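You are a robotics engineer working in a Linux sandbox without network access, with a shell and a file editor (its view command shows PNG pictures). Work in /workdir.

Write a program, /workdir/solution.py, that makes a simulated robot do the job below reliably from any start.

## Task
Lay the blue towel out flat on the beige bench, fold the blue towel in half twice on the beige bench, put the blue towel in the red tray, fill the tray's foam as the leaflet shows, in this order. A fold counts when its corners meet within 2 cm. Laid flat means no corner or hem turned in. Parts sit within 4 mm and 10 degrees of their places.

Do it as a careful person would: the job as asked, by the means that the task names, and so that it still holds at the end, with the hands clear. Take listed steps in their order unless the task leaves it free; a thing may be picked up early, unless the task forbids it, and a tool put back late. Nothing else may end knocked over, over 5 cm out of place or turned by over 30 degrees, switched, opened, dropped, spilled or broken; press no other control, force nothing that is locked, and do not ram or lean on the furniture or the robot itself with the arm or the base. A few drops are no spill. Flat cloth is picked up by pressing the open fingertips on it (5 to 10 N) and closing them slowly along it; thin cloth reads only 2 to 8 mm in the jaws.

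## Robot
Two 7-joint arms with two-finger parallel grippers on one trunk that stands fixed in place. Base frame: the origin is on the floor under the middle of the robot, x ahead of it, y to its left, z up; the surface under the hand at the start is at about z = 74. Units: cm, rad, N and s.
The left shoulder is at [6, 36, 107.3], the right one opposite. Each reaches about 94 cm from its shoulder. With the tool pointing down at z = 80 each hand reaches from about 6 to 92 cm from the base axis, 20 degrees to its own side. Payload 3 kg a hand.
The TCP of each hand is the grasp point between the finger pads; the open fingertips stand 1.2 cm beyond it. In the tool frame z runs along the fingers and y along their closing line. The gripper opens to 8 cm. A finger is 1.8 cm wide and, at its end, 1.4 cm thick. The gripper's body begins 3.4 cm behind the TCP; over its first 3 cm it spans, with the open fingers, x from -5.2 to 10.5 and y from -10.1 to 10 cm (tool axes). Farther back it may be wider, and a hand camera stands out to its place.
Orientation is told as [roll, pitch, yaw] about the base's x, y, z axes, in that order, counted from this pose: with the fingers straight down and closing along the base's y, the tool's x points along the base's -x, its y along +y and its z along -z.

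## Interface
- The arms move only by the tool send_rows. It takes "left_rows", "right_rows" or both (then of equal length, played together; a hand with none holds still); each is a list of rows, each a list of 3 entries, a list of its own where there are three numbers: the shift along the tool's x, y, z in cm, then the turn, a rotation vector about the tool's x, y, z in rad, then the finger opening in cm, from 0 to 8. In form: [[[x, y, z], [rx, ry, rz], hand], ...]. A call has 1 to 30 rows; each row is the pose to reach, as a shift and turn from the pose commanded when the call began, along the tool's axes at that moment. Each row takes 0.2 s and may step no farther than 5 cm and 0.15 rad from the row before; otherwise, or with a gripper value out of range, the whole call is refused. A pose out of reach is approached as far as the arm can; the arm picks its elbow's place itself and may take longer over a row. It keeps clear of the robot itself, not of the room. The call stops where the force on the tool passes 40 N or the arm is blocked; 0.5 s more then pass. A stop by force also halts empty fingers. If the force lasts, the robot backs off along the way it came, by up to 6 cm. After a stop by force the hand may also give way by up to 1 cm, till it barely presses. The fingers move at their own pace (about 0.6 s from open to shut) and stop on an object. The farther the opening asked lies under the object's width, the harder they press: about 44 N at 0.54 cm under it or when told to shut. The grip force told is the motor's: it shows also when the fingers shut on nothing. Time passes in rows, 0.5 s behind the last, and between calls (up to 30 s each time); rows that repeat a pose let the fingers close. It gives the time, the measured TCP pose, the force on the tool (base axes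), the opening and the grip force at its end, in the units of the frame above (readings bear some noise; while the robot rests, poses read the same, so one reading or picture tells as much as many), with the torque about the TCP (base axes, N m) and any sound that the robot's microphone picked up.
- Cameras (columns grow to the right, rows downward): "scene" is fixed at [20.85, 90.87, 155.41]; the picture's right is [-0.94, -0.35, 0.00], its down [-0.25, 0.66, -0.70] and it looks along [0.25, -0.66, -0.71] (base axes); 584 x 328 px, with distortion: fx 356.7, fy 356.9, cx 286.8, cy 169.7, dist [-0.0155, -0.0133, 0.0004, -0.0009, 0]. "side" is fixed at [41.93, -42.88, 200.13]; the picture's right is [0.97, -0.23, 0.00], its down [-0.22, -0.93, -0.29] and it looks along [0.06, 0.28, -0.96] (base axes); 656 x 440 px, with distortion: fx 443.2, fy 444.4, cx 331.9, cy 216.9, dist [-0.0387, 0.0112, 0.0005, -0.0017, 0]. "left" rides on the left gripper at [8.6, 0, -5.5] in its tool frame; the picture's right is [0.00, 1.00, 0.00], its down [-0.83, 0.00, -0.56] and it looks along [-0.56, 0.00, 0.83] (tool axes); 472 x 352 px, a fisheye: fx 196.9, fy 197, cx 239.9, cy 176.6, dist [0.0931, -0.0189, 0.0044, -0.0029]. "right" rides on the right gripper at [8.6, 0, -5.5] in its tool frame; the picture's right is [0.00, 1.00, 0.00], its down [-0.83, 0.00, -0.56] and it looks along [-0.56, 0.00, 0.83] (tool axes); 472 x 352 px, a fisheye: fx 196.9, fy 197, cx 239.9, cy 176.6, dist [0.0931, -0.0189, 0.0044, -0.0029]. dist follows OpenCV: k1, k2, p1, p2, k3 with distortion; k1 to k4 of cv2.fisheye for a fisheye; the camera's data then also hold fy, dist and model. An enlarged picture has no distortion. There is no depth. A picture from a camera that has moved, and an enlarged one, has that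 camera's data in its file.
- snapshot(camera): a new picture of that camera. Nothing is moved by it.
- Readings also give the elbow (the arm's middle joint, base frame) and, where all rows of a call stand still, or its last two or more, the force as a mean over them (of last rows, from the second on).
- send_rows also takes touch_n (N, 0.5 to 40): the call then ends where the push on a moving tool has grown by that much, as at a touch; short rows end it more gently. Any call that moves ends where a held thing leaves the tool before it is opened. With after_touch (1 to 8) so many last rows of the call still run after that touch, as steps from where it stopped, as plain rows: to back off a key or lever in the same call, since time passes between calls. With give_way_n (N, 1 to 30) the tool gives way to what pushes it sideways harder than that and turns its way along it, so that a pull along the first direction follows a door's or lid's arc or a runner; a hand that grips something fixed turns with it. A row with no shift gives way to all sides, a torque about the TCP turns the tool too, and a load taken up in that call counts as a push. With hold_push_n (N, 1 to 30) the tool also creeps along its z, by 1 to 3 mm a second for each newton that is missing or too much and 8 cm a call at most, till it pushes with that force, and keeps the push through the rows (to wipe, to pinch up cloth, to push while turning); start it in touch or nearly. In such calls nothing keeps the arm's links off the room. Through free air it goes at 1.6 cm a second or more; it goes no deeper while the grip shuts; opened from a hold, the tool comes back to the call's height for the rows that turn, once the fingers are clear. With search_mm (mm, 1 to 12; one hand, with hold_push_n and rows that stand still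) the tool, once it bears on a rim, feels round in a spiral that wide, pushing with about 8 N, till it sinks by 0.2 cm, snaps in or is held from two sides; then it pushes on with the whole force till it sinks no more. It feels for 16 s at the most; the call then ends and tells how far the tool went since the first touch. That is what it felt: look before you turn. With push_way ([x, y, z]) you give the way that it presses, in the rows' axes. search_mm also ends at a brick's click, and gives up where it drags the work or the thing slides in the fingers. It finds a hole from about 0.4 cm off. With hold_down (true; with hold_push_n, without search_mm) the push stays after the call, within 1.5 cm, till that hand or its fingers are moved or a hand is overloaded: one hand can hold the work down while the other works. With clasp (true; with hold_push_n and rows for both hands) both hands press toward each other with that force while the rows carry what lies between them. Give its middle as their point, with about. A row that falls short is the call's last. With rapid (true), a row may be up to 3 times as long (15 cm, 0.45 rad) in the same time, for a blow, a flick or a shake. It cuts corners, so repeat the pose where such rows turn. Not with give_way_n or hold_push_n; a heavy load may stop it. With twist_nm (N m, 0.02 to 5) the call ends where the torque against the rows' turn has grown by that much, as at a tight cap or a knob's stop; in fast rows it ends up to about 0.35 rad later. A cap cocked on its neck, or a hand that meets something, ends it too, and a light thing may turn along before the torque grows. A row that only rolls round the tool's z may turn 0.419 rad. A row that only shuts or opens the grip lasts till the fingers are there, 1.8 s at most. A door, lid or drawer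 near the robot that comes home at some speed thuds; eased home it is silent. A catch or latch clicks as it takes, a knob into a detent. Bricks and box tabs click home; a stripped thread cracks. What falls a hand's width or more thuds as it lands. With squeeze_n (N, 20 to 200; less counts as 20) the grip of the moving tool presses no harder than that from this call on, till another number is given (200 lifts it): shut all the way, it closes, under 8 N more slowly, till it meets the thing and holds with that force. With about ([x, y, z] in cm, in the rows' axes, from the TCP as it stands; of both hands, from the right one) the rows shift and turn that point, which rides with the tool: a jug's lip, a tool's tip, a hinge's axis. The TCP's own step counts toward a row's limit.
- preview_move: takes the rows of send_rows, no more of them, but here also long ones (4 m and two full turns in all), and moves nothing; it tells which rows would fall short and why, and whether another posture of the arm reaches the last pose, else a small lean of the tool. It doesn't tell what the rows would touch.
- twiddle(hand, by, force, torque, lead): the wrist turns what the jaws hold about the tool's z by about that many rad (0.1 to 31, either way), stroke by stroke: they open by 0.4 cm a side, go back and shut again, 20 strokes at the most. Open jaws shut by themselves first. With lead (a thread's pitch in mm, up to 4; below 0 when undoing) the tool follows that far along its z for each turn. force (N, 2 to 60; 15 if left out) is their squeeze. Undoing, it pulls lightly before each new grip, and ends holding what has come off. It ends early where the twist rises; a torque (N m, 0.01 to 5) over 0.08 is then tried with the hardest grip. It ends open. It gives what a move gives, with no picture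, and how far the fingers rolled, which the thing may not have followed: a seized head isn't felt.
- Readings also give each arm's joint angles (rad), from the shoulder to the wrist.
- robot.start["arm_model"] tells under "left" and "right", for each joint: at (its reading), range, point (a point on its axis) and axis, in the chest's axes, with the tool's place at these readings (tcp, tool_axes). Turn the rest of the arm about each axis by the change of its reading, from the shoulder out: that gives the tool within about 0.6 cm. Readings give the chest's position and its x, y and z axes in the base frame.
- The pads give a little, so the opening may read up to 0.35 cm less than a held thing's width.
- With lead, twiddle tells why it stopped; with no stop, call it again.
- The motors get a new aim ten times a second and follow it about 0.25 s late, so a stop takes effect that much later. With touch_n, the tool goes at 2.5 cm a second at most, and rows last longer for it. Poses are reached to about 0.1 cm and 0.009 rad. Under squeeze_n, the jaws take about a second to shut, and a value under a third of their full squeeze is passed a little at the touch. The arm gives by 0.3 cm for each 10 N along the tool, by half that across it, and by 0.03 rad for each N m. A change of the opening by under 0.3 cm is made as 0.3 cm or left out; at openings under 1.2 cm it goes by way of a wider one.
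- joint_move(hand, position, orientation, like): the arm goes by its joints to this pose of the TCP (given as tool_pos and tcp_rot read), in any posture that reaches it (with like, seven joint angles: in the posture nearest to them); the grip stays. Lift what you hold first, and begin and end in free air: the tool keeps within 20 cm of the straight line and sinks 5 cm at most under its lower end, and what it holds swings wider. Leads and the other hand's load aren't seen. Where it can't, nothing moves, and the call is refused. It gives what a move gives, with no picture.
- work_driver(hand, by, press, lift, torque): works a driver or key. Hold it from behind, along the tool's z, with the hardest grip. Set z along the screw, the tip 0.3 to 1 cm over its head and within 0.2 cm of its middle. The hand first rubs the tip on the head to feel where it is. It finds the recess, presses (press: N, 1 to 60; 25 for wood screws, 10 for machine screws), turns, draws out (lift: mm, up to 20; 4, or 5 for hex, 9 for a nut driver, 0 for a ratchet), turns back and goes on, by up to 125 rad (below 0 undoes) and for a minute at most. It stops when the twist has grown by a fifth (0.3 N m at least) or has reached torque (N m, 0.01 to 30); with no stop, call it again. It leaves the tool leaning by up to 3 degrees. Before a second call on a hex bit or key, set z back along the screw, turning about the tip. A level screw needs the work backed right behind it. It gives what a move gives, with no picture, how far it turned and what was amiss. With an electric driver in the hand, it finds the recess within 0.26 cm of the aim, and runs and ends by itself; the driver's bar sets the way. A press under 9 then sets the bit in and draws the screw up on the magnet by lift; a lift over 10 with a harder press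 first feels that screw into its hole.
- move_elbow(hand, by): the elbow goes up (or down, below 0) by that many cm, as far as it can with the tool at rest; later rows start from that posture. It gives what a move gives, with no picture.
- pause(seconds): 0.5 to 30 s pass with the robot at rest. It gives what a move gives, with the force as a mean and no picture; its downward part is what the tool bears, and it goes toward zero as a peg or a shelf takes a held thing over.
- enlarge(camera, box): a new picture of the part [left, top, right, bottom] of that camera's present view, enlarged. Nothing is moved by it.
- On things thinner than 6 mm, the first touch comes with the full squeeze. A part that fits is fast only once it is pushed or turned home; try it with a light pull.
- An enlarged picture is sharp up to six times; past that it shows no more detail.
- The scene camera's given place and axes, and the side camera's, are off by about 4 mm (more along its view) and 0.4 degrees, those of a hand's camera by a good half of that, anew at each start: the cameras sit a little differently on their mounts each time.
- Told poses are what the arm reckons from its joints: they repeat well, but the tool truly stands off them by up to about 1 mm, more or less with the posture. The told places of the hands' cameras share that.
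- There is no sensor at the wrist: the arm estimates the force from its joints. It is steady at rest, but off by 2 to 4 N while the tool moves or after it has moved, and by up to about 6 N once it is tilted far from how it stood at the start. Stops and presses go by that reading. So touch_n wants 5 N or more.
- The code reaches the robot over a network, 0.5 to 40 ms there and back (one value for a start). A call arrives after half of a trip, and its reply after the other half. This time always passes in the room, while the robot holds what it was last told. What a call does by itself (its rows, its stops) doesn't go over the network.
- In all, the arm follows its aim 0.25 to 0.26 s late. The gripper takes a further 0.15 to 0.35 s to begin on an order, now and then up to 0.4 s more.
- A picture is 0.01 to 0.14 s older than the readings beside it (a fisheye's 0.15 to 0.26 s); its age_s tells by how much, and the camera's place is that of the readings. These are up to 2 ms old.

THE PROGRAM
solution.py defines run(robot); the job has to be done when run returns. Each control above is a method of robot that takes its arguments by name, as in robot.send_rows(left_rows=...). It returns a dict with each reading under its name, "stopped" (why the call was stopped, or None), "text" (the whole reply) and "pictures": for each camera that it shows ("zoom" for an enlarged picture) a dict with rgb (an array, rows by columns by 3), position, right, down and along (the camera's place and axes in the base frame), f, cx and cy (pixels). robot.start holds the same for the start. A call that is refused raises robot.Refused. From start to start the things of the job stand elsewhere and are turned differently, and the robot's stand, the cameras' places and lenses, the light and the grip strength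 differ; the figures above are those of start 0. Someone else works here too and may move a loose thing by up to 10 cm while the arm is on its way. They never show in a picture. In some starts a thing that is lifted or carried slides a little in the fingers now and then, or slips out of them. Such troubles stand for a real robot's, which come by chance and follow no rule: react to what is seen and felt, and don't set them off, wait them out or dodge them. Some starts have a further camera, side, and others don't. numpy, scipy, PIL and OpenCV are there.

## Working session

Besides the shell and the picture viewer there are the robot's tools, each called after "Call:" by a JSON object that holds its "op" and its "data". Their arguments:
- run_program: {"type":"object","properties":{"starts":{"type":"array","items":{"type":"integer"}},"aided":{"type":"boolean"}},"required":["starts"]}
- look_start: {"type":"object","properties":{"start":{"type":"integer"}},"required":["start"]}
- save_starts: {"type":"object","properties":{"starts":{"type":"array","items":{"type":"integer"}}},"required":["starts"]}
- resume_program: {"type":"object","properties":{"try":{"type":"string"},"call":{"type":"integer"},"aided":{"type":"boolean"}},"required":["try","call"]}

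Start 0 reads:
time: 0.0
left_tool_pos: [64.29, 19.95, 102.71]
left_tcp_rot: [0.0, 0.0, 0.0]
left_ft_force: [0.0, 0.0, 0.0]
left_torque: [0.0, 0.0, 0.0]
left_gripper_width: 8.0
left_grip_force: 0.1
left_joint angles: [0.182, 0.209, 0.093, 1.913, -0.023, 1.019, 0.284]
left_elbow: [20.21, 32.59, 136.51]
right_tool_pos: [52.04, -17.95, 99.1]
right_tcp_rot: [0.0, 0.0, -0.002]
right_ft_force: [0.0, 0.0, 0.0]
right_torque: [0.0, 0.0, 0.0]
right_gripper_width: 8.0
right_grip_force: 0.2
right_joint angles: [0.295, -0.052, 0.079, 2.353, 0.005, 0.841, 0.37]
right_elbow: [12.11, -33.5, 139.3]
chest position: [-0.02, 0.01, 107.31]
chest axes: [[1.0, -0.0002, 0.0], [0.0002, 1.0, 0.0], [0.0, 0.0, 1.0]]
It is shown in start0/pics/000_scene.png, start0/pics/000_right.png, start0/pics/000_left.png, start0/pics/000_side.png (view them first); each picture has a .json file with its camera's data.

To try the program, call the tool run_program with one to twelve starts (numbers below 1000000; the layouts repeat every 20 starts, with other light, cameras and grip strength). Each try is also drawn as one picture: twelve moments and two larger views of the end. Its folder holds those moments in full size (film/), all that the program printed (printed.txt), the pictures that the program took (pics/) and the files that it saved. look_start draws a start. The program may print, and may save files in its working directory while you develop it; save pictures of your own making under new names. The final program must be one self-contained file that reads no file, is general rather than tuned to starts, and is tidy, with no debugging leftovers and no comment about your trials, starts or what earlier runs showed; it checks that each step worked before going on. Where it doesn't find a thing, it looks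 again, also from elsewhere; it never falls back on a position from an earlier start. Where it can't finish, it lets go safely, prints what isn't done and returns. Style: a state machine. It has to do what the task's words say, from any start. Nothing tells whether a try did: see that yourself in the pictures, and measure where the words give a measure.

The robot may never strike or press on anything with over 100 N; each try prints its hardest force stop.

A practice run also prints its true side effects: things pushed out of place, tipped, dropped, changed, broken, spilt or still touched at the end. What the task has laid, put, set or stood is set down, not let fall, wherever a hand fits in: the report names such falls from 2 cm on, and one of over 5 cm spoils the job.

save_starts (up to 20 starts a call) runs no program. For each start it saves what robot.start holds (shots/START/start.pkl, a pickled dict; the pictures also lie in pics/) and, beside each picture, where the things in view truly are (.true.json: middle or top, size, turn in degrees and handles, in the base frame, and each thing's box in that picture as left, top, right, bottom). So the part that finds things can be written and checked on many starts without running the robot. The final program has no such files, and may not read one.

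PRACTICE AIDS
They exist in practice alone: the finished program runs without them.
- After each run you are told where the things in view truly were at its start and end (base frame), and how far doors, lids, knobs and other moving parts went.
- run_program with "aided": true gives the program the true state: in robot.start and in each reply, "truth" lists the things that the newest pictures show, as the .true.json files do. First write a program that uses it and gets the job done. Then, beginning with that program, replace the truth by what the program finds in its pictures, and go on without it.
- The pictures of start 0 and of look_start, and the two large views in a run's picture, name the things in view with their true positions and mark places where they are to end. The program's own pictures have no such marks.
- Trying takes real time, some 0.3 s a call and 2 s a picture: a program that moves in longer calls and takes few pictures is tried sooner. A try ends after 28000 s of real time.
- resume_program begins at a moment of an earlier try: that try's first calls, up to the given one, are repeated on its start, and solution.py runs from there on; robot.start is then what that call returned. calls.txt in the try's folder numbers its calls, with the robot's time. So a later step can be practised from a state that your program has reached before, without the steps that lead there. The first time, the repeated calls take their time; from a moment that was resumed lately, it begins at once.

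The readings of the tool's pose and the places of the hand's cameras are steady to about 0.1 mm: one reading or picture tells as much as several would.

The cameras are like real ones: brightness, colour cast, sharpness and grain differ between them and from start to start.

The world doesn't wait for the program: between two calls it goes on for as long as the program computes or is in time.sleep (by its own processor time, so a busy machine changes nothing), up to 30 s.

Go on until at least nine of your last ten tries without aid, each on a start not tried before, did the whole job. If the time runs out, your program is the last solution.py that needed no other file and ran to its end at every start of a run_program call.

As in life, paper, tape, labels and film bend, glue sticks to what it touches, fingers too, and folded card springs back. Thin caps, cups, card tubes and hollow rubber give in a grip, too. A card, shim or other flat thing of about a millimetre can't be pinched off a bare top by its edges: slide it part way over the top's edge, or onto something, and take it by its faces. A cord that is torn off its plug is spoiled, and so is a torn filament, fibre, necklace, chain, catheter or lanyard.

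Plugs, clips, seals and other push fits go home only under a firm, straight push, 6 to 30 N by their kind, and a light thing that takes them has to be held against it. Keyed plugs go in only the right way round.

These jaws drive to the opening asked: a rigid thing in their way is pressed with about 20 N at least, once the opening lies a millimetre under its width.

```bash
cd /workdir; ls -laR . | head -50; nproc; free -g; python3 -c "import cv2, numpy, scipy, PIL; print(cv2.__version__, numpy.__version__, scipy.__version__, PIL.__version__)"; python3 --version; cat start0/pics/*.json
```

```text
.:
total 16
drwxr-xr-x  4 agent agent 4096 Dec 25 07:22 .
drwxr-xr-x 22 root  root  4096 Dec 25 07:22 ..
drwxr-xr-x  2 agent agent 4096 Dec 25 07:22 pics
drwxr-xr-x  3 agent agent 4096 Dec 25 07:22 start0

./pics:
total 8
drwxr-xr-x 2 agent agent 4096 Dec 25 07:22 .
drwxr-xr-x 4 agent agent 4096 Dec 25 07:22 ..

./start0:
total 12
drwxr-xr-x 3 agent agent 4096 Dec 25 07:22 .
drwxr-xr-x 4 agent agent 4096 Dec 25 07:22 ..
drwxr-xr-x 2 agent agent 4096 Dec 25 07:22 pics

./start0/pics:
total 1100
drwxr-xr-x 2 agent agent   4096 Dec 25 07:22 .
drwxr-xr-x 3 agent agent   4096 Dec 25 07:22 ..
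-rw-r--r-- 1 agent agent    268 Jan  1  1970 000_left.json
-rw-r--r-- 1 agent agent 221138 Jan  1  1970 000_left.png
-rw-r--r-- 1 agent agent    269 Jan  1  1970 000_right.json
-rw-r--r-- 1 agent agent 258516 Jan  1  1970 000_right.png
-rw-r--r-- 1 agent agent    277 Jan  1  1970 000_scene.json
-rw-r--r-- 1 agent agent 258934 Jan  1  1970 000_scene.png
-rw-r--r-- 1 agent agent    274 Jan  1  1970 000_side.json
-rw-r--r-- 1 agent agent 353971 Jan  1  1970 000_side.png
2
               total        used        free      shared  buff/cache   available
Mem:               3           0           3           0           0           3
Swap:              0           0           0
4.12.0 2.3.5 1.16.1 12.3.0
Python 3.13.15
{"position": [55.7, 19.89, 108.2], "right": [-0.001, 1.0, -0.0004], "down": [0.8279, 0.0009, 0.5609], "along": [0.5609, 0.0002, -0.8279], "f": 196.9, "cx": 239.9, "cy": 176.6, "fy": 197.0, "dist": [0.0931, -0.0189, 0.0044, -0.0029], "model": "fisheye", "age_s": 0.194}{"position": [43.52, -17.94, 104.47], "right": [0.0004, 1.0, -0.0006], "down": [0.8279, 0.0, 0.5609], "along": [0.5609, -0.0007, -0.8279], "f": 196.9, "cx": 239.9, "cy": 176.6, "fy": 197.0, "dist": [0.0931, -0.0189, 0.0044, -0.0029], "model": "fisheye", "age_s": 0.204}{"position": [20.85, 90.87, 155.41], "right": [-0.9353, -0.3539, 0.0], "down": [-0.2511, 0.6634, -0.7049], "along": [0.2495, -0.6592, -0.7093], "f": 356.7, "cx": 286.8, "cy": 169.7, "fy": 356.9, "dist": [-0.0155, -0.0133, 0.0004, -0.0009, 0], "model": "radial", "age_s": 0.055}{"position": [41.93, -42.88, 200.13], "right": [0.9742, -0.2257, 0.0], "down": [-0.2162, -0.9333, -0.2867], "along": [0.0647, 0.2793, -0.958], "f": 443.2, "cx": 331.9, "cy": 216.9, "fy": 444.4, "dist": [-0.0387, 0.0112, 0.0005, -0.0017, 0], "model": "radial", "age_s":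 0.06}
```

View /workdir/start0/pics/000_scene.png

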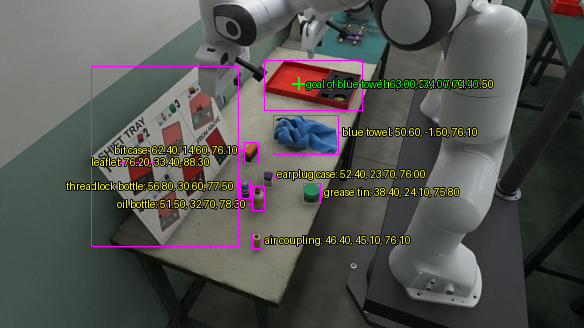

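View /workdir/start0/pics/000_side.png

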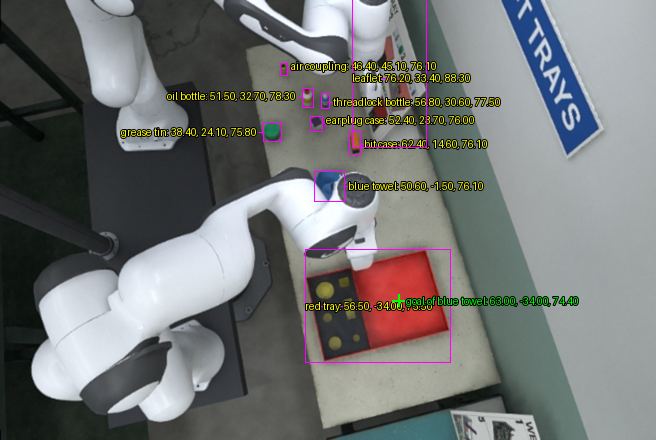

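View /workdir/start0/pics/000_left.png

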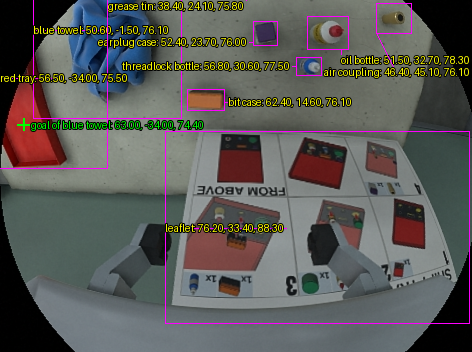

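View /workdir/start0/pics/000_right.png

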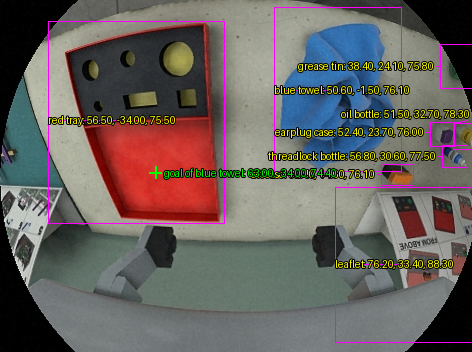

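Call:
{"op": "save_starts", "data": {"starts": [0,1,2,3,4,5,6,7,8,9,10,11,12,13,14,15,16,17,18,19]}}

```text
shots/0: start.pkl, pics/000_scene.true.json, pics/000_right.true.json, pics/000_left.true.json, pics/000_side.true.json
shots/1: start.pkl, pics/000_scene.true.json, pics/000_right.true.json, pics/000_left.true.json, pics/000_side.true.json
shots/2: start.pkl, pics/000_scene.true.json, pics/000_right.true.json, pics/000_left.true.json, pics/000_side.true.json
shots/3: start.pkl, pics/000_scene.true.json, pics/000_right.true.json, pics/000_left.true.json, pics/000_side.true.json
shots/4: start.pkl, pics/000_scene.true.json, pics/000_right.true.json, pics/000_left.true.json, pics/000_side.true.json
shots/5: start.pkl, pics/000_scene.true.json, pics/000_right.true.json, pics/000_left.true.json, pics/000_side.true.json
shots/6: start.pkl, pics/000_scene.true.json, pics/000_right.true.json, pics/000_left.true.json, pics/000_side.true.json
shots/7: start.pkl, pics/000_scene.true.json, pics/000_right.true.json, pics/000_left.true.json, pics/000_side.true.json
shots/8: start.pkl, pics/000_scene.true.json, pics/000_right.true.json, pics/000_left.true.json, pics/000_side.true.json
shots/9: start.pkl, pics/000_scene.true.json, pics/000_right.true.json, pics/000_left.true.json, pics/000_side.true.json
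shots/10: start.pkl, pics/000_scene.true.json, pics/000_right.true.json, pics/000_left.true.json, pics/000_side.true.json
shots/11: start.pkl, pics/000_scene.true.json, pics/000_right.true.json, pics/000_left.true.json, pics/000_side.true.json
shots/12: start.pkl, pics/000_scene.true.json, pics/000_right.true.json, pics/000_left.true.json, pics/000_side.true.json
shots/13: start.pkl, pics/000_scene.true.json, pics/000_right.true.json, pics/000_left.true.json, pics/000_side.true.json
shots/14: start.pkl, pics/000_scene.true.json, pics/000_right.true.json, pics/000_left.true.json, pics/000_side.true.json
shots/15: start.pkl, pics/000_scene.true.json, pics/000_right.true.json, pics/000_left.true.json, pics/000_side.true.json
shots/16: start.pkl, pics/000_scene.true.json, pics/000_right.true.json, pics/000_left.true.json, pics/000_side.true.json
shots/17: start.pkl, pics/000_scene.true.json, pics/000_right.true.json, pics/000_left.true.json, pics/000_side.true.json
shots/18: start.pkl, pics/000_scene.true.json, pics/000_right.true.json, pics/000_left.true.json, pics/000_side.true.json
shots/19: start.pkl, pics/000_scene.true.json, pics/000_right.true.json, pics/000_left.true.json, pics/000_side.true.json
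```

```bash
cd /workdir; ls shots/0 shots/0/pics; cat shots/0/pics/000_scene.true.json; echo; python3 -c "
import pickle,numpy as np
d=pickle.load(open('shots/0/start.pkl','rb'))
for k,v in d.items():
    if k=='pictures':
        for c,p in v.items(): print(c,{a:(b.shape if hasattr(b,'shape') else b) for a,b in p.items()})
    else: print(k,repr(v))
"
```

```text
shots/0:
pics
start.pkl

shots/0/pics:
000_left.json
000_left.png
000_left.true.json
000_right.json
000_right.png
000_right.true.json
000_scene.json
000_scene.png
000_scene.true.json
000_side.json
000_side.png
000_side.true.json
{"time_s": 0.0, "things": [{"name": "blue towel", "centre": [50.6, -1.5, 76.1], "corners": [[61.7, -4.2, 75.8], [56.4, 5.3, 75.9], [36.6, 2.3, 74.5], [39.8, -8.2, 75.3]], "top_z": 80.0, "own_corners": [[53.5, 1.0, 74.1], [61.7, -4.2, 75.8], [54.1, -10.4, 74.1], [37.4, 3.6, 74.1]], "lies_open": 0.3, "box": [273, 115, 338, 154]}, {"name": "beige bench", "top": [59.7, -2.0, 74.0], "size": [118.0, 47.5], "yaw": -90.0}, {"name": "red tray", "top": [63.0, -34.0, 74.4], "size": [22.2, 21.4], "yaw": -90.0}, {"name": "grease tin", "centre": [38.4, 24.1, 75.8], "size": [4.9, 4.9, 3.6], "yaw": -108.0, "tilt": 0, "foot_top_z": [74.0, 77.6], "box": [303, 183, 320, 203]}, {"name": "oil bottle", "centre": [51.5, 32.7, 78.3], "size": [3.2, 3.2, 8.6], "yaw": -66.0, "tilt": 0, "foot_top_z": [74.0, 82.6], "box": [252, 186, 264, 210]}, {"name": "threadlock bottle", "centre": [56.8, 30.6, 77.5], "size": [2.3, 2.3, 7.1], "yaw": -89.0, "tilt": 0, "foot_top_z": [74.0, 81.1], "box": [240, 179, 250, 198]}, {"name": "bit case", "centre": [62.4, 14.6, 76.1], "size": [5.4, 2.2, 4.2], "yaw": -94.0, "tilt": 0, "foot_top_z": [74.0, 78.2], "box": [244, 142, 258, 163]}, {"name": "earplug case", "centre": [52.4, 23.7,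 76.0], "size": [2.6, 2.6, 4.0], "yaw": 13.0, "tilt": 0, "foot_top_z": [74.0, 78.0], "box": [263, 171, 273, 187]}, {"name": "air coupling", "centre": [46.4, 45.1, 76.1], "size": [2.1, 2.1, 4.2], "yaw": 60.0, "tilt": 0, "foot_top_z": [74.0, 78.2], "box": [252, 233, 261, 248]}, {"name": "leaflet", "centre": [76.2, 33.4, 88.3], "size": [42.0, 14.5, 28.7], "yaw": -91.0, "tilt": 0, "foot_top_z": [74.0, 102.7], "box": [91, 66, 238, 246]}, {"name": "red tray", "centre": [56.5, -34.0, 75.5], "size": [23.0, 35.0, 3.0], "yaw": -90.0, "tilt": 0, "foot_top_z": [74.0, 77.0], "box": [264, 60, 362, 110]}]}
stopped None
text 'time: 0.0\nleft_tool_pos: [64.29, 19.95, 102.71]\nleft_tcp_rot: [0.0, 0.0, 0.0]\nleft_ft_force: [0.0, 0.0, 0.0]\nleft_torque: [0.0, 0.0, 0.0]\nleft_gripper_width: 8.0\nleft_grip_force: 0.1\nleft_joint angles: [0.182, 0.209, 0.093, 1.913, -0.023, 1.019, 0.284]\nleft_elbow: [20.21, 32.59, 136.51]\nright_tool_pos: [52.04, -17.95, 99.1]\nright_tcp_rot: [0.0, 0.0, -0.002]\nright_ft_force: [0.0, 0.0, 0.0]\nright_torque: [0.0, 0.0, 0.0]\nright_gripper_width: 8.0\nright_grip_force: 0.2\nright_joint angles: [0.295, -0.052, 0.079, 2.353, 0.005, 0.841, 0.37]\nright_elbow: [12.11, -33.5, 139.3]\nchest position: [-0.02, 0.01, 107.31]\nchest axes: [[1.0, -0.0002, 0.0], [0.0002, 1.0, 0.0], [0.0, 0.0, 1.0]]'
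time 0.0
left_tool_pos [64.29, 19.95, 102.71]
left_tcp_rot [0.0, 0.0, 0.0]
left_ft_force [0.0, 0.0, 0.0]
left_torque [0.0, 0.0, 0.0]
left_gripper_width 8.0
left_grip_force 0.1
left_joint angles [0.182, 0.209, 0.093, 1.913, -0.023, 1.019, 0.284]
left_elbow [20.21, 32.59, 136.51]
right_tool_pos [52.04, -17.95, 99.1]
right_tcp_rot [0.0, 0.0, -0.002]
right_ft_force [0.0, 0.0, 0.0]
right_torque [0.0, 0.0, 0.0]
right_gripper_width 8.0
right_grip_force 0.2
right_joint angles [0.295, -0.052, 0.079, 2.353, 0.005, 0.841, 0.37]
right_elbow [12.11, -33.5, 139.3]
chest position [-0.02, 0.01, 107.31]
chest axes [[1.0, -0.0002, 0.0], [0.0002, 1.0, 0.0], [0.0, 0.0, 1.0]]
scene {'position': (3,), 'right': (3,), 'down': (3,), 'along': (3,), 'f': 356.7, 'cx': 286.8, 'cy': 169.7, 'fy': 356.9, 'dist': (5,), 'model': 'radial', 'age_s': 0.055, 'rgb': (328, 584, 3)}
right {'position': (3,), 'right': (3,), 'down': (3,), 'along': (3,), 'f': 196.9, 'cx': 239.9, 'cy': 176.6, 'fy': 197.0, 'dist': (4,), 'model': 'fisheye', 'age_s': 0.204, 'rgb': (352, 472, 3)}
left {'position': (3,), 'right': (3,), 'down': (3,), 'along': (3,), 'f': 196.9, 'cx': 239.9, 'cy': 176.6, 'fy': 197.0, 'dist': (4,), 'model': 'fisheye', 'age_s': 0.194, 'rgb': (352, 472, 3)}
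side {'position': (3,), 'right': (3,), 'down': (3,), 'along': (3,), 'f': 443.2, 'cx': 331.9, 'cy': 216.9, 'fy': 444.4, 'dist': (5,), 'model': 'radial', 'age_s': 0.06, 'rgb': (440, 656, 3)}
arm_model {'left': {'at': [0.18134, 0.20979, 0.0925, 1.91323, -0.02251, 1.0198, 0.28414], 'range': [[-2.86234, 2.86234], [-1.72788, 1.72788], [-2.86234, 2.86234], [0.10472, 3.03687], [-2.86234, 2.86234], [-0.57596, 3.12414], [-3.64774, 2.07694]], 'point': [[6.0, 36.0, 0.0], [6.0, 36.0, 0.0], [12.47, 34.81, 30.91], [20.24, 32.62, 29.2], [55.84, 22.43, 16.12], [55.84, 22.43, 16.12], [64.29, 19.97, 5.41]], 'axis': [[0.0, 0.0, -1.0], [0.1804, 0.9836, 0.0], [-0.2048, 0.0376, -0.9781], [0.2684, 0.9631, -0.0192], [-0.8179, 0.2384, 0.5237], [0.2798, 0.9601, -0.0001], [0.0001, 0.0, 1.0]], 'slides': [False, False, False, False, False, False, False], 'tcp': [64.29, 19.97, -4.59], 'tool_axes': [[-1.0, -0.0005, 0.0001], [-0.0005, 1.0, 0.0], [-0.0001, 0.0, -1.0]]}, 'right': {'at': [0.29514, -0.05271, 0.07837, 2.3534, 0.00576, 0.8409, 0.37018], 'range': [[-2.86234, 2.86234], [-1.72788, 1.72788], [-2.86234, 2.86234], [0.10472, 3.03687], [-2.86234, 2.86234], [-0.57596, 3.12414], [-3.64774, 2.07694]], 'point': [[6.0, -36.0, 0.0], [6.0, -36.0, 0.0], [4.41, -36.48, 31.56], [12.08, -33.48, 31.99], [43.87, -21.11, 12.52], [43.87, -21.11, 12.52], [52.08, -17.93, 1.82]], 'axis': [[0.0, 0.0, 1.0], [-0.2909, 0.9568, 0.0], [-0.0504, -0.0153, 0.9986], [-0.3647, 0.9311, -0.0041], [0.6948, 0.2692, -0.667], [-0.3611, 0.9325, 0.0002], [-0.0002, 0.0001, -1.0]], 'slides': [False, False, False, False, False, False, False], 'tcp': [52.07, -17.93, -8.18], 'tool_axes': [[-1.0, 0.0008, 0.0002], [0.0008, 1.0, 0.0001], [-0.0002, 0.0001, -1.0]]}}
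```

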